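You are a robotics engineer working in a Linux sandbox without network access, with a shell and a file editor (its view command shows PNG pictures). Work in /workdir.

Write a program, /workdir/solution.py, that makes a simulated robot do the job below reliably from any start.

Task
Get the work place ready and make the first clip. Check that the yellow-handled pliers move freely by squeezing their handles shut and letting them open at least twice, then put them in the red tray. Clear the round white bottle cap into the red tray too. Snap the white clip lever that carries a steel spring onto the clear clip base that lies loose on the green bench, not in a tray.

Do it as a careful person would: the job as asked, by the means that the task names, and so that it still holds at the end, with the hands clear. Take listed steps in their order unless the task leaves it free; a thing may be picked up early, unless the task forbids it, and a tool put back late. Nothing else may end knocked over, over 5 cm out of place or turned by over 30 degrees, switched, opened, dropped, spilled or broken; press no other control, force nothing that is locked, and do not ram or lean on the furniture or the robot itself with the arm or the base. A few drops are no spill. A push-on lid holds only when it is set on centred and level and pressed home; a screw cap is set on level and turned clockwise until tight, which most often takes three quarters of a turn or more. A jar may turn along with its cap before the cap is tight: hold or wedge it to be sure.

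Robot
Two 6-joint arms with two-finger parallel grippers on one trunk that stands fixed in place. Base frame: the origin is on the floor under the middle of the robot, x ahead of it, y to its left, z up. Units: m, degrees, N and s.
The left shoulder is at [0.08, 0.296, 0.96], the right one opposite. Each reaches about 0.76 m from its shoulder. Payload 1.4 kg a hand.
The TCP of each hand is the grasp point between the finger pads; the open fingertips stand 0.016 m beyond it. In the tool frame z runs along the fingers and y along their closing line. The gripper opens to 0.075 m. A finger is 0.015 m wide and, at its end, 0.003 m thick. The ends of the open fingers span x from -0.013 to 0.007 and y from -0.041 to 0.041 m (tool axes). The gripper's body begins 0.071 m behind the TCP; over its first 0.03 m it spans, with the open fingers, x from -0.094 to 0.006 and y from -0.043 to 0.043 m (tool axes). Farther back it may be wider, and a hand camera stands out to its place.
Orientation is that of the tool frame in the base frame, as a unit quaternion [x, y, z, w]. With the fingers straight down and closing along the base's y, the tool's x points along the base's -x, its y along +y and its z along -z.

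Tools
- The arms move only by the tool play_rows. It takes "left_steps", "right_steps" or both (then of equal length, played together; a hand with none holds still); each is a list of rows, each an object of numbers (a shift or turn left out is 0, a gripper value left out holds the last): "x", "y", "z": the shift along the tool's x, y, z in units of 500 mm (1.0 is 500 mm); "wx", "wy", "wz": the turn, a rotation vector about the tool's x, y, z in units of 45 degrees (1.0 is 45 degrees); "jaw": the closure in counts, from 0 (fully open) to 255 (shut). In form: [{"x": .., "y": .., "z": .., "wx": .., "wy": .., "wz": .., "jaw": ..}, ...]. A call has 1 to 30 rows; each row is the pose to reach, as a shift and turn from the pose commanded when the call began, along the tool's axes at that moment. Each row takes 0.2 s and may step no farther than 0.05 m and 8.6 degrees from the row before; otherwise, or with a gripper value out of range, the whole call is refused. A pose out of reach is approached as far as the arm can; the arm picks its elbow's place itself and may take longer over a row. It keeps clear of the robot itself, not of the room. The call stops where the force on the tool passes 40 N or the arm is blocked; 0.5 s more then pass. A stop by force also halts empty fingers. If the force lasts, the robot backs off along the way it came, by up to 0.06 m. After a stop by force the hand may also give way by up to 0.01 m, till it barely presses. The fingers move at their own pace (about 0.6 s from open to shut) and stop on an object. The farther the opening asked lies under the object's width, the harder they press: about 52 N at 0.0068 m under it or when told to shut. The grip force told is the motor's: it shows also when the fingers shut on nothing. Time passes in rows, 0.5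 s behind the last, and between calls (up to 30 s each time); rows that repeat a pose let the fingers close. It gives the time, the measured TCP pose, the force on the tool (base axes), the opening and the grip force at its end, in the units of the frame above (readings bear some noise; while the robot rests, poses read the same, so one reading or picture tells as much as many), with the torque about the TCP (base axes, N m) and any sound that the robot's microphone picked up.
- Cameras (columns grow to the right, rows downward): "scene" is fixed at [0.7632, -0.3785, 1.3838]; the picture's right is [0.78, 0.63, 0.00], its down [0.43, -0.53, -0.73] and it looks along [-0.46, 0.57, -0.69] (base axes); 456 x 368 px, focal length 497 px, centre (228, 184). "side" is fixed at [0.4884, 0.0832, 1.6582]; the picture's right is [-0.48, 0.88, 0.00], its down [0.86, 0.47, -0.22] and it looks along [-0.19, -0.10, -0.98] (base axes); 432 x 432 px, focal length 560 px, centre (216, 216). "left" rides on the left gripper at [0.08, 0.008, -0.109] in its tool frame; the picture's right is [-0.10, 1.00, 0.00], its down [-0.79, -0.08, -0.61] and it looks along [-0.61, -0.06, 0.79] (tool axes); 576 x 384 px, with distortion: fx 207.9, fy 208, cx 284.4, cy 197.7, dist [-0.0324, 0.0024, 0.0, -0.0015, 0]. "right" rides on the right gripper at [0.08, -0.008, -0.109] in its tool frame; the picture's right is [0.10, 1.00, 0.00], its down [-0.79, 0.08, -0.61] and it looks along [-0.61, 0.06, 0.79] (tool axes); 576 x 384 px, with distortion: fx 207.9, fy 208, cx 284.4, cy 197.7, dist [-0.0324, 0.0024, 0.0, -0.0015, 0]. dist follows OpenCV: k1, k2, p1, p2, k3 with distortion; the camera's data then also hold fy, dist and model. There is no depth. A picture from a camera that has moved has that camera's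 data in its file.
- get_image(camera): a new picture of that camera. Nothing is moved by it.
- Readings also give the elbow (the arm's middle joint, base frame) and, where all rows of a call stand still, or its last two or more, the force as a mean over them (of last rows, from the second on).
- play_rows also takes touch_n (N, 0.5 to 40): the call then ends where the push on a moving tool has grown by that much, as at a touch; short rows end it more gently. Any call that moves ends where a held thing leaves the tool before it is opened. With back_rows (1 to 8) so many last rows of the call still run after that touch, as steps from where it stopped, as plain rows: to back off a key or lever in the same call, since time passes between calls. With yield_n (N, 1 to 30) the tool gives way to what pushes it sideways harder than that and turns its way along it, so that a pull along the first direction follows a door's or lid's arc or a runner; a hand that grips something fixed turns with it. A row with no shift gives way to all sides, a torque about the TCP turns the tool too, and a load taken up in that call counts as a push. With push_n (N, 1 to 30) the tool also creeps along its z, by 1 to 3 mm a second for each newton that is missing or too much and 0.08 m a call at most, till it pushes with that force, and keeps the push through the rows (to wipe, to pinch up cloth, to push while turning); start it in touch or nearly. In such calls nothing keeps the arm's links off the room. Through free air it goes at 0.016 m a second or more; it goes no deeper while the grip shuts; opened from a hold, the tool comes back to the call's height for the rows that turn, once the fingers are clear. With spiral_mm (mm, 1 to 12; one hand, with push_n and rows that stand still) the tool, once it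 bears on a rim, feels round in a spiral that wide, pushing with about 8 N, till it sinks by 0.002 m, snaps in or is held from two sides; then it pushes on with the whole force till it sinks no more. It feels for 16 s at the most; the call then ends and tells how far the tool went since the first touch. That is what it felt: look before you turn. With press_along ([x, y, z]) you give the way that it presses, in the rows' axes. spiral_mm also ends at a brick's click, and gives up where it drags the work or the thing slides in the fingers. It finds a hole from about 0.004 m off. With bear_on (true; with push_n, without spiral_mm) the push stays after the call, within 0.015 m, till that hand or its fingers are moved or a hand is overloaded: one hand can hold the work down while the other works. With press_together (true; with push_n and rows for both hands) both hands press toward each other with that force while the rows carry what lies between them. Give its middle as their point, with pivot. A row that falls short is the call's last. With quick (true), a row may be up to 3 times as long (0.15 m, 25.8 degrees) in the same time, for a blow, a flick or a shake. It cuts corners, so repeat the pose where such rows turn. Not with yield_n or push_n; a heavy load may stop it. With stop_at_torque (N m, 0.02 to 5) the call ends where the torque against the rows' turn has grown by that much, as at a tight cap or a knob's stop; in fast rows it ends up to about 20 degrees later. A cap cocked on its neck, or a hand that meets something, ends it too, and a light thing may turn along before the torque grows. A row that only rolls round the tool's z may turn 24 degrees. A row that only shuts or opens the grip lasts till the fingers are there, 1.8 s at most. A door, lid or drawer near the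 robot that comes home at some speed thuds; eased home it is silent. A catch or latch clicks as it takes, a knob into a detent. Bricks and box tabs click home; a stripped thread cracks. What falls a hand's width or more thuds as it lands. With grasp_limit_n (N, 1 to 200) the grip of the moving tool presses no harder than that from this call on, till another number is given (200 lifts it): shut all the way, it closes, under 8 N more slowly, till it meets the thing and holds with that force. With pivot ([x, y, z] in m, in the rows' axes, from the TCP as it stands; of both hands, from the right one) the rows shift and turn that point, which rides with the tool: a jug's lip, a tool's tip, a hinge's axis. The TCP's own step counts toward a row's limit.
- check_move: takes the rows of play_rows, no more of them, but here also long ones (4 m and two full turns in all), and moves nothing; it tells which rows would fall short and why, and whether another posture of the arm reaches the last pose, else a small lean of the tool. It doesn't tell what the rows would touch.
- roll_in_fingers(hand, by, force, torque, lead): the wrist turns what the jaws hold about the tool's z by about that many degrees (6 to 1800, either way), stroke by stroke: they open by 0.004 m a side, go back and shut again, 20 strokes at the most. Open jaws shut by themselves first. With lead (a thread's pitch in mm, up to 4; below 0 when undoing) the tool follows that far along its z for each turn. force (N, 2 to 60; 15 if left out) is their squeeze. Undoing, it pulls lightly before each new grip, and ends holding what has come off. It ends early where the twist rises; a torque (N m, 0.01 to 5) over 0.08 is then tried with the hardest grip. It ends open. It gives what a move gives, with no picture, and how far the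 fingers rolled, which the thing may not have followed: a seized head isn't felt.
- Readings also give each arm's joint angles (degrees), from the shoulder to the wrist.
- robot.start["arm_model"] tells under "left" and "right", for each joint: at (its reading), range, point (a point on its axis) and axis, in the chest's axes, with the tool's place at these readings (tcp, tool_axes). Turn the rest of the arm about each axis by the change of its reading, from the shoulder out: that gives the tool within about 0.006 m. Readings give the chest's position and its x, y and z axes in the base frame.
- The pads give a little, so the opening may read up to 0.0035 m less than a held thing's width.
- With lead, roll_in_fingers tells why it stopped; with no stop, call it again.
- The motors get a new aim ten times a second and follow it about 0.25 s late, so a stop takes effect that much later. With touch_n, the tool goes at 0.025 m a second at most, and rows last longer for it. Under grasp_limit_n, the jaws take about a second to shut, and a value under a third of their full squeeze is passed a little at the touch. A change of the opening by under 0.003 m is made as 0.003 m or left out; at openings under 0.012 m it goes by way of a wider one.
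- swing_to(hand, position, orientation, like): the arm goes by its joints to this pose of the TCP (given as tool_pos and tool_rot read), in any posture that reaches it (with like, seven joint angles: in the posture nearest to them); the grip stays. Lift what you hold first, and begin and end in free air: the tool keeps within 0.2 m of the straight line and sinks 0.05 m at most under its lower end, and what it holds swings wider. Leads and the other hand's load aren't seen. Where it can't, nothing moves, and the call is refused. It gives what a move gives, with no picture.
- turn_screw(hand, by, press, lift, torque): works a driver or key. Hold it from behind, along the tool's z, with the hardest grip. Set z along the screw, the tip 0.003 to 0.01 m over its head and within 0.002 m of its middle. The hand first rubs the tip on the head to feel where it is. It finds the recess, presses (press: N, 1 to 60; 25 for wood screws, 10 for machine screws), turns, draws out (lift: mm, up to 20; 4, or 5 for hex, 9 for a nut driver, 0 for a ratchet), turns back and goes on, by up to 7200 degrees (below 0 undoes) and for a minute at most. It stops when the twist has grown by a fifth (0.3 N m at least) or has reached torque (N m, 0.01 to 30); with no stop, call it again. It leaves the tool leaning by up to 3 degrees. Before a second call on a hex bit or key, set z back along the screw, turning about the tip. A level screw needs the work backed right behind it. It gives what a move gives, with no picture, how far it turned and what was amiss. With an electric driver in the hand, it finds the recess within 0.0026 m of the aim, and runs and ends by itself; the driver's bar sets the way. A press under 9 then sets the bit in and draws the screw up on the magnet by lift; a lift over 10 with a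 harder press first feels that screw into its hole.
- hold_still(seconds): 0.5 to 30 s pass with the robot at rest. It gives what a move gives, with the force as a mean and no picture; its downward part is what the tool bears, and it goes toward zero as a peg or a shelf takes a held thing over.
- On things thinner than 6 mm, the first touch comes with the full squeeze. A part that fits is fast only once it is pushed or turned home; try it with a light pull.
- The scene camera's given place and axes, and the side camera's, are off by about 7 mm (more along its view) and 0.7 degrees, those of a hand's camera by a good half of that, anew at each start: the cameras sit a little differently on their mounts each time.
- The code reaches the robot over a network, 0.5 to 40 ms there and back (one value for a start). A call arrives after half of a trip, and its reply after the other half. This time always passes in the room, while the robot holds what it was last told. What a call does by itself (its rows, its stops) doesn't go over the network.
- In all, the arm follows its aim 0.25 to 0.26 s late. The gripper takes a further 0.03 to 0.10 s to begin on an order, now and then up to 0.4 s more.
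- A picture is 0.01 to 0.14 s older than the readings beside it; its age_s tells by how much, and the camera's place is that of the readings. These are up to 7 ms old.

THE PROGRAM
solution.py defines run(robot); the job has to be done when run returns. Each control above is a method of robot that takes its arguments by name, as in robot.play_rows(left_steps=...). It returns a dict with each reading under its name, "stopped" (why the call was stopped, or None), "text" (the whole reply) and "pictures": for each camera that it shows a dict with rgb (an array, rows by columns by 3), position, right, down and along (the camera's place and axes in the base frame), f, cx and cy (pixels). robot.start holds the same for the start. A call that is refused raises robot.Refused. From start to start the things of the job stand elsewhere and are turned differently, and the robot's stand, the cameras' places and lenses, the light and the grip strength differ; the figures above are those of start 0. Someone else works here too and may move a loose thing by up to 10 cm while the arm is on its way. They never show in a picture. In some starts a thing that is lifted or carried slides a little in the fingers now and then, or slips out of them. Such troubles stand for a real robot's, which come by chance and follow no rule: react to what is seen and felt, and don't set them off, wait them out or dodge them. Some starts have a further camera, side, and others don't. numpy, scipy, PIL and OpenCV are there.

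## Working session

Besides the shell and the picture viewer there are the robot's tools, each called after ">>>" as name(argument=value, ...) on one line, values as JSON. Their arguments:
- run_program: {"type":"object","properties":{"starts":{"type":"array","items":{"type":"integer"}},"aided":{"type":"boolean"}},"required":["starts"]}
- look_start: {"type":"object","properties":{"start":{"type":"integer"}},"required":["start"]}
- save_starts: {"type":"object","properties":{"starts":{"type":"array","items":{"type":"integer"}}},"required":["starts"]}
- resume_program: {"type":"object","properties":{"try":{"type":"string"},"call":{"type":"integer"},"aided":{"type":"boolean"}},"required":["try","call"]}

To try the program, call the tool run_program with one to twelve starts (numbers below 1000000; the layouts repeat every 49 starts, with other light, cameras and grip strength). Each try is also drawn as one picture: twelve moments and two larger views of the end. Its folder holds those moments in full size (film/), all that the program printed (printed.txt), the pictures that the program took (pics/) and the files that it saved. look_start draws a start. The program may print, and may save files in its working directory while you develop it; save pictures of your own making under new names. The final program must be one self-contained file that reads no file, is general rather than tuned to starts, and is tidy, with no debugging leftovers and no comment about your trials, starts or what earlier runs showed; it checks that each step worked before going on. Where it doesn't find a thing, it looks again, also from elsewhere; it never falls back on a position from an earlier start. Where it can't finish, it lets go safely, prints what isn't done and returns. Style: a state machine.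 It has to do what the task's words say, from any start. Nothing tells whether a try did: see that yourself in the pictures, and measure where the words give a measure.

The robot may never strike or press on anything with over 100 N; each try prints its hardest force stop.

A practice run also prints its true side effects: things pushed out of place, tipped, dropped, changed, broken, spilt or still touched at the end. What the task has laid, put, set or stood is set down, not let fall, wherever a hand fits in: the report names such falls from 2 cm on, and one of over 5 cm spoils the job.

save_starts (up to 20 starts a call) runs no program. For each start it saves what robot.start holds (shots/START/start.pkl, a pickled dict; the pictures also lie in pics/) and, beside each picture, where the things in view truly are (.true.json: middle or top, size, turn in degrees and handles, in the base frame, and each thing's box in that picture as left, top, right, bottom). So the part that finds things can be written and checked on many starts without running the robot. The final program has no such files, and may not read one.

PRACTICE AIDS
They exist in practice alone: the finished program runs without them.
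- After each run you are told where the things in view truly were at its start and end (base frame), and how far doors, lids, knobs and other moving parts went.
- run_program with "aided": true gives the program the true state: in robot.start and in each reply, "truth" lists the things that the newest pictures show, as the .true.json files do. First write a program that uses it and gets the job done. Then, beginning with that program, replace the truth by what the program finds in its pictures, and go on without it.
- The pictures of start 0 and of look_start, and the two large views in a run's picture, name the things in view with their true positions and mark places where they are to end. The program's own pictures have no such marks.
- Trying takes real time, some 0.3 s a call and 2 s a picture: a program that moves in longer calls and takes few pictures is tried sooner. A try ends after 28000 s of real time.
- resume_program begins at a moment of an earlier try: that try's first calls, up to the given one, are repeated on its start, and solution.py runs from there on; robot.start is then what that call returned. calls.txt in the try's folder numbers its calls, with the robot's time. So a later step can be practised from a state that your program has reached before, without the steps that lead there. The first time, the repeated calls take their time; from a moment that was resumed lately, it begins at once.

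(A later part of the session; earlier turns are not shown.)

```bash
cd /workdir; cat src/a_kin.py src/b_fit.py
```

```text
"""Checks the pliers, clears them and the bottle cap into the red tray, and snaps the first clip together."""
from collections import Counter, namedtuple
from copy import copy
from enum import Enum
from functools import lru_cache
from itertools import chain, product, takewhile

import cv2
import numpy as np
from scipy import ndimage
from scipy.spatial import cKDTree
from scipy.spatial.transform import Rotation

MM = 1e-3
UP = np.array([0.0, 0.0, 1.0])
BENCH_Z = 0.75
HANDS = ("left", "right")

# ---------------------------------------------------------------- kinematics

ARM_ROOT = {"left": np.array([0.06, 0.3, 0.9598]), "right": np.array([0.06, -0.3, 0.9598])}
SHOULDER_OUT, UPPER_ARM, WRIST_LINK = 0.02, 0.264, 0.074
FOREARM = np.array([0.245, 0.0, 0.06])
WRIST_TO_TCP = np.array([0.044, 0.0, 0.1663])
FINGERS_DOWN = np.diag([-1.0, 1.0, -1.0])
FULL_GAP = 0.075
TIP_Z = 0.016


def turn(x=0.0, y=0.0, z=0.0):
    """Rotation matrix of a rotation vector given in degrees."""
    return cv2.Rodrigues(np.radians(np.array([x, y, z], float)))[0]


def turn_of(rot):
    return Rotation.from_matrix(rot).as_rotvec(degrees=True)


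def wrap(degrees):
    return (degrees + 180.0) % 360.0 - 180.0


def heading(vector):
    return np.degrees(np.arctan2(vector[1], vector[0]))


class Pose:
    """A rigid transform; a @ b chains them, and calling one maps points."""

    def __init__(self, pos=(0.0, 0.0, 0.0), rot=None):
        self.pos = np.array(pos, float)
        self.rot = np.eye(3) if rot is None else rot

    def __matmul__(self, other):
        return Pose(self(other.pos), self.rot @ other.rot)

    def __call__(self, points):
        return np.asarray(points) @ self.rot.T + self.pos

    def inv(self):
        return Pose(-self.pos @ self.rot, self.rot.T)

    def moved(self, shift):
        return Pose(self.pos + shift, self.rot)

    def raised(self, height):
        return self.moved(height * UP)

    @property
    def yaw(self):
        return heading(self.rot[:, 0])


def on_bench(xy, yaw=0.0):
    return Pose((xy[0], xy[1], BENCH_Z), turn(z=yaw))


def read_pose(reply, hand):
    return Pose(reply[hand + "_tool_pos"], Rotation.from_quat(reply[hand + "_tool_rot"]).as_matrix())


def forward(hand, joints):
    """Tool pose for heading, shoulder, elbow, wrist pitch, wrist side and roll (degrees)."""
    swing, shoulder, elbow, pitch, side, roll = joints
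    plane, lean = turn(z=swing), turn(y=shoulder + elbow + pitch - 180)
    wrist = (SHOULDER_OUT * np.eye(3)[0] + UPPER_ARM * turn(y=shoulder)[:, 2]
             + turn(y=shoulder + elbow - 90) @ FOREARM - WRIST_LINK * lean[:, 2])
    rot = plane @ lean @ turn(x=side) @ turn(z=roll) @ FINGERS_DOWN
    return Pose(ARM_ROOT[hand] + plane @ wrist + rot @ WRIST_TO_TCP, rot)


def inverse(hand, tool):
    """Joints for a tool pose; a pose that is too far away is pulled in toward the shoulder."""
    wrist = tool.pos - tool.rot @ WRIST_TO_TCP - ARM_ROOT[hand]
    swing = heading(wrist)
    m = turn(z=-swing) @ tool.rot @ FINGERS_DOWN
    lean, side, roll = np.arctan2(m[0, 2], m[2, 2]), np.arcsin(-m[1, 2]), np.arctan2(m[1, 0], m[1, 1])
    out = np.hypot(*wrist[:2]) - SHOULDER_OUT + WRIST_LINK * np.sin(lean)
    up = wrist[2] + WRIST_LINK * np.cos(lean)
    fore = np.linalg.norm(FOREARM)
    bend = np.arccos(np.clip((out ** 2 + up ** 2 - UPPER_ARM ** 2 - fore ** 2) / (2 * UPPER_ARM * fore), -1, 0.94))
    shoulder = np.arctan2(out, up) - np.arctan2(fore * np.sin(bend), UPPER_ARM + fore * np.cos(bend))
    elbow = bend + np.arctan2(FOREARM[2], FOREARM[0])
    return np.r_[swing, np.degrees([shoulder, elbow, lean + np.pi - shoulder - elbow, side, roll])]


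def joint_room(joints, least_elbow):
    """Degrees left before the nearest joint stop or a too straight elbow."""
    _, shoulder, elbow, pitch, side, roll = joints
    return min(118 - shoulder, (elbow - least_elbow) / 2, 170 - elbow, 88 - abs(pitch), 88 - abs(side), 118 - abs(roll))


# ---------------------------------------------------------------- pictures and shape fitting

class View:
    """One picture with its lens; `pose` is the best knowledge of where the camera stood."""

    def __init__(self, name, picture):
        self.name = name
        self.rgb = np.asarray(picture["rgb"], np.float32)
        axes = np.array([picture["right"], picture["down"], picture["along"]], float).T
        self.told = Pose(picture["position"], Rotation.from_matrix(axes).as_matrix())
        self.pose = self.told
        self.focal = np.array([picture["f"], picture.get("fy", picture["f"])], float)
        self.centre = np.array([picture["cx"], picture["cy"]], float)
        self.dist = np.array(picture.get("dist", np.zeros(5)), float)
        self.hidden = np.zeros(self.rgb.shape[:2], np.uint8)

    def from_pose(self, pose):
        """The same picture, whole, for work in another frame."""
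        other = copy(self)
        other.pose, other.hidden = pose, np.zeros_like(self.hidden)
        return other

    def without(self, parts, nearer_than=np.inf):
        """The same view with these shapes masked."""
        other = copy(self)
        other.hidden = np.zeros_like(self.hidden)
        for corners in chain.from_iterable(shape.loops(pose) for shape, pose in parts):
            if np.linalg.norm(corners.mean(0) - self.pose.pos) < nearer_than:
                cv2.fillConvexPoly(other.hidden, cv2.convexHull(np.round(self.pixels(corners)).astype(np.int32)), 1)
        other.hidden = self.hidden | cv2.dilate(other.hidden, np.ones((5, 5), np.uint8))
        return other

    def pixels(self, points, pose=None):
        pose = pose or self.pose
        local = (np.asarray(points) - pose.pos) @ pose.rot
        depth = np.maximum(local[..., 2], 1e-3)
        x, y = np.clip(local[..., 0] / depth, -2.4, 2.4), np.clip(local[..., 1] / depth, -2.4, 2.4)
        k1, k2, p1, p2, k3 = self.dist
        r2 = x * x + y * y
        gain = 1 + r2 * (k1 + r2 * (k2 + r2 * k3))
        bent = np.stack([x * gain + 2 * p1 * x * y + p2 * (r2 + 2 * x * x),
                         y * gain + p1 * (r2 + 2 * y * y) + 2 * p2 * x * y], -1)
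        return bent * self.focal + self.centre

    def sample(self, picture, points, outside=0):
        uv = self.pixels(points).astype(np.float32)
        return cv2.remap(picture, uv.reshape(len(uv), -1, 2), None, cv2.INTER_LINEAR, borderValue=outside)

    def shows(self, points):
        """Share of the points that lie in the picture and aren't hidden by the hand."""
        return 1 - self.sample(self.hidden, points, outside=1).mean()

    def onto_height(self, point, z):
        """Slide a point along its line of sight to the height z."""
        ray = np.asarray(point) - self.pose.pos
        return self.pose.pos + ray * (z - self.pose.pos[2]) / ray[..., 2:]


def mirrored(half):
    """Outline that is symmetric about x, from its y > 0 half."""
    half = np.array(half, float)
    return np.vstack([half, half[::-1] * [1, -1]])


def arc(x, y, radius, start=0.0, end=360.0, count=20):
    a = np.radians(np.linspace(start, end, count))
    return np.c_[x + radius * np.cos(a), y + radius * np.sin(a)]


def box(x0, x1, y0, y1):
    return np.array([[x0, y0], [x1, y0], [x1, y1], [x0, y1]], float)


def rounded_box(length, width, radius):
    x, y = length / 2 - radius, width / 2 - radius
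    return mirrored(np.vstack([arc(x, y, radius, 0, 90, 4), arc(-x, y, radius, 90, 180, 4)]))


def face(material, outline, z):
    """A flat patch (mm). Material 0 is a hole through which the background shows."""
    return [(material, np.c_[outline, np.full(len(outline), z)] * MM)]


def walls(material, low, z_low, high, z_high):
    low, high = face(0, low, z_low)[0][1], face(0, high, z_high)[0][1]
    return [(material, np.array([low[i - 1], low[i], high[i], high[i - 1]])) for i in range(len(low))]


def prism(side, top, outline, z_low, z_high):
    return walls(side, outline, z_low, outline, z_high) + face(top, outline, z_high)


def wire(loops, spacing):
    """Points along the edges of closed outlines."""
    points = np.vstack([np.linspace(a, b, int(np.linalg.norm(b - a) / spacing) + 2)
                        for loop in loops for a, b in zip(loop, np.roll(loop, 1, 0))])
    return points[np.unique(np.round(points / spacing), axis=0, return_index=True)[1]]


class Shape:
    """Patches painted in their order; each material's colour is learnt from the picture."""

    def __init__(self, patches):
        self.materials = [material for material, _ in patches]
        self.points = np.vstack([corners for _, corners in patches])
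        self.cuts = np.cumsum([len(corners) for _, corners in patches])[:-1]

    def loops(self, pose):
        return np.split(pose(self.points), self.cuts)


class Match:
    """Compares drawn shapes with the part of a picture round them."""

    def __init__(self, view, parts, margin=6, window=None, unshaded=False):
        self.view = view
        uv = window if window is not None else np.vstack([view.pixels(pose(s.points)) for s, pose in parts])
        size = np.array(view.rgb.shape[1::-1])
        self.low = np.clip(np.floor(uv.min(0)) - margin, 0, size - 4).astype(int)
        high = np.clip(np.ceil(uv.max(0)) + margin + 1, self.low + 4, size).astype(int)
        self.rgb = view.rgb[self.low[1]:high[1], self.low[0]:high[0]]
        if unshaded:
            self.rgb = 400 * self.rgb / (self.rgb.sum(-1, keepdims=True) + 40)
        self.open = 1 - view.hidden[self.low[1]:high[1], self.low[0]:high[0]]
        self.fine = int(np.clip(420 / max(high - self.low), 2, 8))
        self.blur = 0.6
        self.learn_background(parts)

    def cover(self, parts):
        """Share of each pixel that each material covers."""
        rows, cols = self.rgb.shape[:2]
        canvas = np.zeros((rows * self.fine, cols * self.fine), np.uint8)
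        first = 0
        for shape, pose in parts:
            uv = (self.view.pixels(pose(shape.points)) - self.low + 0.5) * self.fine - 0.5
            patches = np.split(np.round(uv * 16).astype(np.int32), shape.cuts)
            for material, corners in zip(shape.materials, patches):
                cv2.fillPoly(canvas, [corners], material and first + material, cv2.LINE_8, 4)
            first += max(shape.materials)
        layers = [cv2.resize(cv2.compare(canvas, m, cv2.CMP_EQ), (cols, rows), interpolation=cv2.INTER_AREA)
                  for m in range(1, first + 1)]
        layers = cv2.GaussianBlur(np.dstack(layers).astype(np.float32) / 255, (7, 7), self.blur)
        return layers.reshape(rows * cols, -1)

    def learn_background(self, parts, reach=2):
        rows, cols = self.rgb.shape[:2]
        inside = (self.cover(parts).sum(1) > 0.4).reshape(rows, cols).astype(np.uint8)
        near = cv2.dilate(inside, cv2.getStructuringElement(cv2.MORPH_ELLIPSE, (2 * reach + 1,) * 2))
        free = ((1 - near) * self.open).astype(np.float32)
        total, weight = 1e-9 * self.rgb, np.full((rows, cols), 1e-9, np.float32)
        for sigma, share in ((1.5, 1.0), (4.0, 0.02), (12.0, 4e-4)):
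            total = total + share * cv2.GaussianBlur(self.rgb * free[..., None], (0, 0), sigma)
            weight = weight + share * cv2.GaussianBlur(free, (0, 0), sigma)
        self.used = np.flatnonzero(cv2.dilate(near, np.ones((3, 3), np.uint8)) * self.open)
        self.background = (total / weight[..., None]).reshape(-1, 3)[self.used]
        self.seen = self.rgb.reshape(-1, 3)[self.used]
        self.slant = np.c_[self.used // cols / rows, self.used % cols / cols] - 0.5
        self.weight = np.ones(len(self.used))

    def misfit(self, parts):
        """Picture minus drawing, per pixel and colour, with the best material colours."""
        cover = self.cover(parts)[self.used].astype(float)
        filled = cover.sum(1, keepdims=True)
        basis = np.hstack([cover, filled * self.slant])
        target = self.seen - (1 - filled) * self.background
        weighted = basis.T * self.weight
        self.colours = np.linalg.solve(weighted @ basis + 1e-2 * np.eye(basis.shape[1]), weighted @ target)
        return target - basis @ self.colours

    def refine(self, parts_at, steps, spread, rounds=10):
        """Gauss-Newton from zero over the parameters of parts_at; `spread` is their prior."""
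        steps, spread = np.array(steps, float), np.array(spread, float)
        x = np.zeros(len(steps))
        for count in range(rounds):
            self.learn_background(parts_at(x), reach=3 if count < 2 else 2)
            if len(self.used) < 12:
                self.quality = 0.0
                return x
            rest = self.misfit(parts_at(x))
            size = np.linalg.norm(rest, axis=1)
            scale = max(2.5 * np.median(size), 10.0) * (3 if count < 2 else 1)
            self.weight = 1 / (1 + (size / scale) ** 2)
            rest = self.misfit(parts_at(x))
            root = np.sqrt(self.weight)[:, None] / scale
            slopes = np.array([((self.misfit(parts_at(x + d)) - self.misfit(parts_at(x - d))) * root).ravel() / 2
                               for d in np.diag(steps)]).T
            prior = steps / spread
            move = np.linalg.solve(slopes.T @ slopes + np.diag(prior ** 2),
                                   -slopes.T @ (rest * root).ravel() - prior * x / spread)
            x = x + steps * move * min(1.0, 4 / (np.abs(move).max() + 1e-9))
            if count >= 2 and np.abs(move).max() < 0.08:
                break
        self.weight = np.ones(len(self.used))
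        self.quality = 1 - (self.misfit(parts_at(x)) ** 2).sum() / (((self.seen - self.background) ** 2).sum() + 1)
        return x

    def locate(self, parts_at):
        """The shift along x and y at which the parts fit best."""
        def parts(x):
            self.blur = 0.3 + 0.25 * np.exp(x[2])
            return parts_at(x[0] * MM, x[1] * MM)

        return self.refine(parts, [0.2, 0.2, 0.3], [5, 5, 1], rounds=14) * [MM, MM, 0]

    def likeness(self, parts, tint):
        """Correlation of a colour measure with the drawing, whose first material has to stand out in it.
        Where little of that material shows, the quality of the fit has to do."""
        self.learn_background(parts, reach=3)
        if len(self.used) < 12:
            return 0.0
        cover, seen = self.cover(parts)[self.used], tint(self.seen)
        if cover[:, 0].sum() < 0.2 * cover.sum():
            return self.quality
        drawn = np.c_[cover[:, 0], cover[:, 1:].sum(1), np.ones(len(seen))]
        levels = np.linalg.lstsq(drawn, seen, rcond=None)[0]
        levels[1] = np.clip(levels[1], 0, levels[0])
        return np.sign(levels[0]) * np.cov(drawn @ levels, seen)[0, 1] / np.sqrt(
            ((drawn @ levels).var() + 1e-3) * (seen.var() + 100))
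```

```bash
cd /workdir; cat src/c_things.py src/d_map.py
```

```text
# ---------------------------------------------------------------- the things of the job

def lever_shape(shaded=False):
    """x points to the thumb pad; the origin is the middle of the plate. In the fingers its rear lies in their shade."""
    front = [(11.4, 4.0), (5.4, 9.4), (0.05, 8.8), (0.05, 5.6)]
    rear = [(-2.6, 5.6), (-2.6, 7.9), (-9.95, 7.6), (-11.4, 5.6)]
    return Shape(prism(2, 1, mirrored(front + rear), -0.4, 0.4) + face(5, mirrored(rear), 0.4) * shaded
                 + face(3, box(-8.2, -2.4, -4.7, 4.7), 0.4) + face(4, box(8.25, 8.85, -2, 2), 0.4))


def base_shape():
    """x points to the round end with the hole."""
    plate = mirrored(np.vstack([arc(8.7, 0, 7.06, 0, 128, 8), [(-1.05, 7.1), (-14.3, 7.1), (-15.75, 5.0)]]))
    patches = face(1, plate, 0) + face(1, plate, 1.6) + walls(2, plate, 0, plate, 1.6)
    for hole in (arc(10.25, 0, 1.9, count=12), box(-10.7, -5.25, 3.45, 4.2), box(-10.7, -5.25, -4.2, -3.45)):
        patches += face(0, hole, 0.8)
    patches += prism(3, 3, box(-14.55, -11.55, -4.8, 4.8), 1.6, 2.3) + prism(3, 3, box(-4.8, -3.2, -7.1, 7.1), 1.6, 3.4)
    for side in (1, -1):
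        patches += prism(4, 4, box(-4.8, -3.2, 5.9 * side, 7.1 * side), 1.6, 6.1)
    return Shape(patches)


def pliers_shape():
    """x points from the pivot to the handles."""
    spine = np.array([(15.1, 8.3), (22, 16.1), (31, 22.7), (41, 26.9), (51, 28.7), (61, 28.3), (73.7, 24.9)])
    radius = np.array([[4.1, 5.0, 4.5, 4.4, 4.3, 4.1, 2.6]]).T
    along = np.gradient(spine, axis=0)
    across = along[:, ::-1] * [-1, 1] / np.linalg.norm(along, axis=1, keepdims=True)
    steel = mirrored([(16, 4.1), (13, 11.2), (3, 6.7), (-10, 9.4), (-42.9, 8.6), (-42.9, 7.3), (-6.1, 1)])
    patches = prism(2, 2, steel, 3, 7)
    for side in ([1, 1], [1, -1]):
        for angle in np.radians([-60, -30, 0, 30, 60]):
            width = across * radius * np.cos(angle)
            patches += face(1, np.vstack([spine + width, (spine - width)[::-1]]) * side, 5 + 4.7 * np.sin(angle))
    return Shape(patches)


def tray_shape(walls_only=False):
    rim = rounded_box(111.8, 87.4, 10.9)
    top = [] if walls_only else face(3, rim, 28) + face(1, rounded_box(101, 76.6, 5.5), 28)
    return Shape(walls(2, rounded_box(100.5, 74, 9), 0, rim, 28) + top)


def finger_shape(side):
    """In the tool's axes with the jaws shut; a section is z, far x, inner y and outer y."""
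    sections = [(17, 2, 1.7, 2.9), (14.5, -5.9, 0.9, 3.7), (-1.5, -19, 0.9, 6.5), (-13.5, -29.7, 0.9, 8.8),
                (-31.5, -41, 0.9, 18.8)]
    pad = [[(far, inner, z), (6, inner, z)] for z, far, inner, _ in sections]
    edge = [[(6, inner, z), (6, outer, z)] for z, _, inner, outer in sections]
    return Shape([(material, np.array(a + b[::-1]) * [MM, side * MM, MM])
                  for material, lines in ((1, pad), (2, edge)) for a, b in zip(lines, lines[1:])])


def whiteness(rgb):
    return rgb.min(-1) - 0.5 * np.abs(rgb[..., 1] - rgb[..., 0])


def yellowness(rgb):
    return np.maximum(rgb[..., :2].min(-1) - rgb[..., 2], 0)


def redness(rgb):
    return rgb[..., 0] - rgb[..., 1:].max(-1)


def is_bench(rgb):
    red, green, blue = np.moveaxis(rgb, -1, 0)
    return (green - red > 0.05 * green + 3) & (blue - green < 0.3 * (green - red) + 0.03 * green)


def is_red(rgb):
    return redness(rgb) > 0.25 * rgb[..., 0] + 5


def is_yellow(rgb):
    return yellowness(rgb) > 0.3 * rgb[..., 0] + 10


def is_light_blue(rgb):
    red, green, blue = np.moveaxis(rgb, -1, 0)
    return (blue - red > 0.55 * blue + 10) & (0.55 * blue < green) & (green < 0.9 * blue)


def is_red_or_bench(rgb):
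    return is_red(rgb) | is_bench(rgb)


class Kind:
    """How a thing looks: `rest` is its pose as it lies, `mark` the point by which it is located, `period` the
    turn after which it looks the same, `tint` the colour measure that makes it stand out from its `ground`, and
    `screen` the part of it that can hide other things."""

    def __init__(self, name, shape, mark, period, tint, rest=None, ground=is_bench, screen=None):
        self.name, self.shape, self.period, self.tint, self.ground = name, shape, period, tint, ground
        self.mark, self.rest, self.screen = np.array(mark) * MM, rest or Pose(), screen or shape
        self.outline = self.rest(shape.points)
        self.edges = cKDTree(wire(shape.loops(self.rest), 2 * MM))
        self.radius = np.linalg.norm((self.outline - self.mark)[:, :2], axis=1).max()
        self.cell = max(1.2 * MM, self.radius / 30)
        self.least_shown = 0.25 if tint is not whiteness else 0.7 if period else 0.55

    def parts(self, pose):
        return [(self.shape, pose @ self.rest)]

    def share_shown(self, view, pose):
        return view.shows(pose(self.edges.data))

    def stencil(self, yaw):
        """The thing from above, and the zone in which that is compared."""
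        half = int(self.radius / self.cell) + 5
        canvas = np.zeros((8 * half + 4,) * 2, np.uint8)
        plan = ((self.outline - self.mark) @ turn(z=yaw).T)[:, :2] / self.cell * 4 + 4 * half + 1.5
        for material, corners in zip(self.shape.materials, np.split(np.round(plan).astype(np.int32), self.shape.cuts)):
            if material == 1 or self.tint is not yellowness:
                cv2.fillPoly(canvas, [corners], 255 * (material > 0))
        stencil = cv2.resize(canvas, (2 * half + 1,) * 2, interpolation=cv2.INTER_AREA).astype(np.float32) / 255
        zone = cv2.dilate((stencil > 0.3).astype(np.float32), cv2.getStructuringElement(cv2.MORPH_ELLIPSE, (9, 9)))
        return cv2.GaussianBlur(stencil, (0, 0), 0.7), zone / zone.sum()


LEVER = Kind("lever", lever_shape(), (0, 0, 3.5), 360, whiteness, Pose((0, 0, 3.5 * MM), turn(y=13)))
BASE = Kind("base", base_shape(), (0, 0, 1.6), 360, whiteness)
CAP = Kind("cap", Shape(prism(2, 1, arc(0, 0, 14.15), 0, 11)), (0, 0, 8), 0, whiteness)
PLIERS = Kind("pliers", pliers_shape(), (30, 0, 5), 360, yellowness)
TRAY = Kind("tray", tray_shape(), (0, 0, 24), 180, redness, screen=tray_shape(walls_only=True))
KINDS = (TRAY, PLIERS, CAP, BASE, LEVER)

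# The pliers are longer than the tray: in it they lie with the nose on its floor and the handles on its rim.
STOWED = {PLIERS: Kind("pliers", PLIERS.shape, (27.6, 0, 25.4), 360, yellowness,
                       Pose((0, 0, 12.6 * MM), turn(y=-15.5)), is_red_or_bench),
          CAP: Kind("cap", CAP.shape, (0, 0, 12), 0, whiteness, Pose((0, 0, 4 * MM)), is_red)}
LIKENESS_TO_FIND, LIKENESS_TO_TRACK = 0.8, 0.65
FINGERS = {side: finger_shape(side) for side in (1, -1)}


def fingers_at(tool, gap):
    return [(shape, tool @ Pose((0, side * gap / 2, 0))) for side, shape in FINGERS.items()]


def likely_poses(view, kind, centre, radius, yaws):
    """Poses near a place at which the picture, laid flat on the bench, resembles the thing from above."""
    steps = np.arange(-radius - kind.radius, radius + kind.radius, kind.cell)
    x, y = np.meshgrid(centre[0] + steps, centre[1] + steps)
    grid = np.dstack([x, y, np.full(x.shape, BENCH_Z + kind.mark[2])])
    known = view.sample(view.hidden, grid, outside=1) == 0
    if not known.any():
        return []
    rgb = view.sample(view.rgb, grid)
    plan = kind.tint(rgb)
    plan[~known] = np.median(plan[known])
    scores = []
    for yaw in yaws:
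        stencil, zone = kind.stencil(yaw)
        stencil -= (stencil * zone).sum()
        spread = cv2.filter2D(plan * plan, -1, zone) - cv2.filter2D(plan, -1, zone) ** 2
        scores.append(cv2.filter2D(plan, -1, stencil * zone) / np.sqrt((stencil ** 2 * zone).sum() * (spread + 100)))
    ring = cv2.circle(np.zeros_like(zone), (len(zone) // 2,) * 2, len(zone) // 2 - 1, 1, 2)
    on_ground = cv2.filter2D(np.float32(kind.ground(rgb) | ~known), -1, ring / ring.sum()) > 0.5
    best = np.max(scores, 0) * on_ground * (np.hypot(x - centre[0], y - centre[1]) < radius)
    rows, cols = np.nonzero((best > max(0.45, best.max() - 0.15)) & (best >= cv2.dilate(best, np.ones((9, 9)))))
    poses = []
    for row, col in sorted(zip(rows, cols), key=lambda at: -best[at])[:3]:
        rot = turn(z=yaws[np.argmax([score[row, col] for score in scores])])
        poses.append(Pose(grid[row, col] - rot @ kind.mark, rot))
    return poses


class Sighting:
    """A thing's shape fitted to a picture, starting from a pose near the right one."""

    def __init__(self, view, kind, guess):
        self.view, self.kind = view, kind
        mark = guess(kind.mark)
        ray = mark - view.pose.pos
        pixel = np.linalg.norm(ray) / view.focal[0]
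        self.size = kind.radius / pixel
        match = Match(view, kind.parts(guess), margin=9, unshaded=kind.tint is yellowness)

        def pose_at(x):
            match.blur = 0.3 + 0.25 * np.exp(x[4])
            rot = turn(z=x[2] * bool(kind.period)) @ guess.rot
            return Pose(mark + pixel * np.array([x[0], x[1], 0]) + ray * x[3] - rot @ kind.mark, rot)

        self.pose = pose_at(match.refine(lambda x: kind.parts(pose_at(x)),
                                         steps=[0.3, 0.3, 20 / self.size, 0.3 / self.size, 0.3],
                                         spread=[10, 10, 20, 0.02 if kind.tint is whiteness else 0.002, 1]))
        self.likeness = match.likeness(kind.parts(self.pose), kind.tint)
        self.shown = kind.share_shown(view, self.pose)
        self.measure = self.measure_of(view.pose, self.pose)

    def measure_of(self, camera, pose):
        """Column and row of the thing, the direction of its axis in the picture and the log of its range."""
        mark = pose(self.kind.mark)
        middle, ahead = self.view.pixels([mark, mark + 0.01 * pose.rot[:, 0]], camera)
        return np.r_[middle, heading(ahead - middle), np.log(np.linalg.norm(mark - camera.pos))]


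def ranked_sightings(view, kind, poses, least_shown, least_likeness):
    fits = [Sighting(view, kind, pose) for pose in poses]
    return sorted((fit for fit in fits if fit.shown > least_shown and fit.likeness > least_likeness),
                  key=lambda fit: -fit.likeness)


def sighting_near(view, kind, place, radius):
    """The best fit of a thing close to its expected pose."""
    poses = likely_poses(view, kind, place(kind.mark), radius, place.yaw + np.array([-10, 0, 10] if kind.period else [0]))
    poses = poses[:2 if kind.tint is whiteness else 1] + [place]
    return next(iter(ranked_sightings(view, kind, poses, kind.least_shown - 0.1, LIKENESS_TO_TRACK)), None)


def sighting_anywhere(view, kind, centre, radius):
    """The best fit of a thing in a circle, unless another thing of its colour fits there better."""
    def fits(what, at, within, to_beat):
        poses = likely_poses(view, what, at, within, np.arange(0, what.period or 1, 15))
        return ranked_sightings(view, what, poses, max(what.least_shown, 0.55), to_beat)

    rivals = [other for other in KINDS if other.name != kind.name and other.tint is kind.tint]
    for fit in fits(kind, centre, radius, LIKENESS_TO_FIND):
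        if not any(fits(other, fit.pose(kind.mark), 0.008, fit.likeness) for other in rivals):
            return fit
    return None

# ---------------------------------------------------------------- what is known of arms, cameras and things

WORK_CENTRE, WORK_RADIUS = (0.48, 0.0), 0.34
PLAY = np.array([0.12, 0.12, 0.12, 0.15, 0.15, 0.15])


def gravity_load(joints):
    """Rough torque of the arm's weight on each joint, about 1 where it is greatest."""
    _, shoulder, elbow, pitch, side, _ = np.radians(joints)
    hand = 0.26 * np.sin(shoulder + elbow + pitch)
    forearm = hand + 0.6 * np.sin(shoulder + elbow - 0.24)
    return np.array([0, forearm + 0.74 * np.sin(shoulder), forearm, hand, -0.2 * np.sin(side), 0])


class Estimate:
    """A Kalman filter over the errors of the arms and cameras and the places of the things on the bench."""

    def __init__(self):
        self.slots, self.x, self.cov = {}, np.zeros(0), np.zeros((0, 0))
        for hand in HANDS:
            self.reset((hand, "zero"), [2, 2, 2, 3, 3, 4])
            self.reset((hand, "sag"), [0.1, 1, 1, 1, 1, 0.1])
            self.reset((hand, "play"), PLAY)
            self.reset((hand, "root"), [6 * MM] * 3)
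            self.reset((hand, "camera"), [4 * MM] * 3 + [0.4] * 3)
        for camera in ("scene", "side"):
            self.reset((camera, "camera"), [9 * MM] * 3 + [0.8] * 3)

    def __getitem__(self, key):
        return self.x[self.slots[key]]

    def reset(self, key, spread, value=0.0):
        if key not in self.slots:
            self.slots[key] = np.arange(len(spread)) + len(self.x)
            self.x, self.cov = np.pad(self.x, (0, len(spread))), np.pad(self.cov, (0, len(spread)))
        at = self.slots[key]
        self.x[at], self.cov[at], self.cov[:, at] = value, 0, 0
        self.cov[at, at] = np.square(spread)

    def fade(self, hand, kept):
        """An arm that has moved keeps only a part of the play that was seen in it."""
        at = self.slots[hand, "play"]
        self.x[at] *= kept
        self.cov[at] *= kept
        self.cov[:, at] *= kept
        self.cov[at, at] += (1 - kept ** 2) * PLAY ** 2

    def unsettle(self):
        """After a setback, trust what has been learnt a little less."""
        for (_, what), at in self.slots.items():
            self.cov[at, at] += np.square({"root": 2 * MM, "zero": 0.2, "place": [2 * MM, 2 * MM, 2]}.get(what, 0))

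    def take_height(self, hand, residual, noise):
        """A touch tells the hand's height better than sight has."""
        at = self.slots[hand, "root"][2]
        self.cov[at, at] += (noise + abs(residual()[0])) ** 2
        self.update([hand], residual, [noise], gate=np.inf)

    def slopes(self, owners, function):
        value = function()
        slopes = np.zeros((len(value), len(self.x)))
        for index in np.concatenate([at for key, at in self.slots.items() if key[0] in owners]):
            self.x[index] += 1e-5
            slopes[:, index] = (function() - value) / 1e-5
            self.x[index] -= 1e-5
        return value, slopes

    def update(self, owners, residual, noise, gate=5.0):
        """Take in a measurement; returns False, and changes nothing, if it is too far from what is expected."""
        before = self.x.copy()
        for _ in range(3):
            value, slopes = self.slopes(owners, residual)
            surprise = value - slopes @ (self.x - before)
            spread = slopes @ self.cov @ slopes.T + np.diag(np.square(noise))
            gain = np.linalg.solve(spread, slopes @ self.cov).T
            self.x = before - gain @ surprise
        if surprise @ np.linalg.solve(spread, surprise) > gate ** 2:
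            self.x = before
            return False
        self.cov -= gain @ spread @ gain.T
        return True

    def bend(self, hand, joints):
        return self[hand, "zero"] + self[hand, "play"] + self[hand, "sag"] * gravity_load(joints)

    def tool(self, hand, joints):
        """Where the tool truly is at these joint readings."""
        return forward(hand, joints + self.bend(hand, joints)).moved(self[hand, "root"])

    def joints_for(self, hand, tool):
        """The joint readings at which the tool is truly at this pose."""
        joints = inverse(hand, tool.moved(-self[hand, "root"]))
        return joints - self.bend(hand, joints - self.bend(hand, joints))

    def lens(self, view):
        """A camera on its mount; the mount of a fixed camera is the room."""
        error = self[view.name, "camera"]
        return Pose(view.mount.pos + error[:3], turn(*error[3:]) @ view.mount.rot)

    def camera(self, view):
        return self.tool(view.name, view.joints) @ self.lens(view) if view.name in HANDS else self.lens(view)

    def knows(self, kind):
        return (kind, "place") in self.slots

    def things(self):
        return [owner for owner, what in self.slots if what == "place"]

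    def place(self, kind):
        x, y, yaw = self[kind, "place"]
        return on_bench((x, y), yaw)

    def forget(self, kind):
        self.slots.pop((kind, "place"), None)

    def expect(self, kind, pose, spread=0.05):
        self.reset((kind, "place"), [spread, spread, 1000 * spread], [*pose.pos[:2], pose.yaw])

    def doubt(self, view, kind):
        """How far (m) from its expected place a thing may show in this view."""
        mark = lambda: self.camera(view).inv()(self.place(kind)(kind.mark))
        _, slopes = self.slopes((view.name, kind), mark)
        return np.sqrt(np.trace(slopes @ self.cov @ slopes.T))

    def take_sighting(self, sighting):
        view, kind = sighting.view, sighting.kind

        def residual():
            rest = sighting.measure_of(self.camera(view), self.place(kind)) - sighting.measure
            return np.r_[rest[:2], wrap(rest[2] * 360 / kind.period) * kind.period / 360 if kind.period else 0, rest[3]]

        off = np.linalg.norm(residual()[:2])
        flaws = 0.2 * max(0.05, 0.92 - sighting.likeness) + 0.06 * (1 - sighting.shown) ** 2
        pixel = 0.3 + flaws * sighting.size + 0.02 * off + 3 * (1 - sighting.shown)
        ranged = kind in (LEVER, BASE) and sighting.shown > 0.95
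        noise = [pixel, pixel, 0.5 + 60 * pixel / sighting.size, 0.005 + 0.3 / sighting.size if ranged else 10]
        return self.update((view.name, kind), residual, noise)

    def take_fingertips(self, view):
        """Learn where a hand's camera sits from where its open fingers show."""
        tips = np.array([[6, 1000 * view.gap / 2 + 2, 14], [6, -1000 * view.gap / 2 - 2, 14]]) * MM
        own = view.from_pose(self.lens(view))
        window = own.pixels(np.vstack([tips * [1, 1.4, 1], tips * [1, 1.3, -0.6]]))
        match = Match(own, fingers_at(Pose(), view.gap), margin=22, window=window)
        drawn = match.cover(fingers_at(Pose(), view.gap)).sum(1).reshape(match.rgb.shape[:2])[16:-16, 16:-16]
        corner = cv2.minMaxLoc(cv2.matchTemplate(-np.log(match.rgb.max(2) + 20), drawn, cv2.TM_CCOEFF_NORMED))[3]
        shift = (np.array(corner) - 16) / own.focal * np.linalg.norm(own.pose.pos - tips.mean(0))

        def tool_at(x):
            return Pose(own.pose.rot @ (x + [*shift, 0]))

        match = Match(own, fingers_at(tool_at(np.zeros(3)), view.gap), margin=7, window=window + np.array(corner) - 16)
        tool = tool_at(match.refine(lambda x: fingers_at(tool_at(x), view.gap), [2e-4, 2e-4, 5e-4], [0.01] * 3))
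        seen = own.pixels(tool(tips))
        return match.quality > 0.9 and self.update(
            (view.name,), lambda: (own.pixels(tips, self.lens(view)) - seen).ravel(), [0.4, 0.8] * 2, gate=4.0)


class Eyes:
    """Takes pictures and keeps the estimate in step with them."""

    def __init__(self, robot, estimate, arms):
        self.robot, self.estimate, self.arms = robot, estimate, arms
        self.fixed = [name for name in ("side", "scene") if name in robot.start["pictures"]]
        self.mounts = {hand: read_pose(robot.start, hand).inv() @ View(hand, robot.start["pictures"][hand]).told
                       for hand in HANDS}
        self.last_joints = {hand: np.zeros(6) for hand in HANDS}

    def view(self, name):
        """A picture in which the hand's own fingers, and what they hold, are masked."""
        view = View(name, self.robot.get_image(camera=name)["pictures"][name])
        view.mount = self.mounts.get(name, view.told)
        if name in HANDS:
            view.gap, view.joints = self.arms[name].gap, self.arms[name].joints
            moved = np.abs(view.joints - self.last_joints[name]).max()
            self.estimate.fade(name, np.exp(-np.sqrt(moved / 15)))
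            self.last_joints[name] = view.joints
            if view.gap > 0.07:
                self.estimate.take_fingertips(view)
            arm, view.pose = self.arms[name], self.estimate.lens(view)
            view.hidden[int(view.pixels([0.006, 0, -0.03])[1]):] = 1
            view = view.without(fingers_at(Pose(), view.gap) + ([(arm.load.shape, arm.held)] if arm.load else []))
        view.pose = self.estimate.camera(view)
        return view

    def uncluttered(self, view, kind):
        """The view without the other things that stand before this one, or lie in it."""
        others = [(other.screen, self.estimate.place(other) @ other.rest)
                  for other in self.estimate.things() if other is not kind]
        distance = np.linalg.norm(self.estimate.place(kind)(kind.mark) - view.pose.pos)
        return view.without(others, np.inf if kind is TRAY else distance)

    def in_sight(self, view, kind):
        return kind.share_shown(self.uncluttered(view, kind), self.estimate.place(kind)) > kind.least_shown

    def track(self, view, kind):
        """See a thing where it is expected, and learn from that."""
        if not self.estimate.knows(kind) or not self.in_sight(view, kind):
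            return False
        radius = 0.006 + 2.5 * self.estimate.doubt(view, kind)
        return self.learn(view, sighting_near(self.uncluttered(view, kind), kind, self.estimate.place(kind), radius))

    def search(self, view, kind, seen):
        """Look for a thing all over the work place and in any turn, but not where other things have been seen."""
        taken = [(other.screen, self.estimate.place(other) @ other.rest) for other in seen
                 if other is not TRAY or kind in KINDS]
        sighting = sighting_anywhere(view.without(taken), kind, WORK_CENTRE, WORK_RADIUS)
        if sighting:
            mark = sighting.pose(kind.mark)
            self.estimate.expect(kind, sighting.pose.moved(view.onto_height(mark, BENCH_Z + kind.mark[2]) - mark))
        return self.learn(view, sighting)

    def learn(self, view, sighting):
        if sighting is None or not self.estimate.take_sighting(sighting):
            return False
        view.pose = self.estimate.camera(view)
        return True

    def scan(self, view, wanted=()):
        """Track all known things, big ones first, and search for missing wanted ones; returns what was seen."""
        known = sorted(self.estimate.things(), key=lambda kind: -kind.radius)
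        seen = [kind for kind in known if self.track(view, kind)]
        for kind in wanted:
            if kind.name not in [other.name for other in seen] and self.search(view, kind, seen):
                seen.append(kind)
        return seen
```

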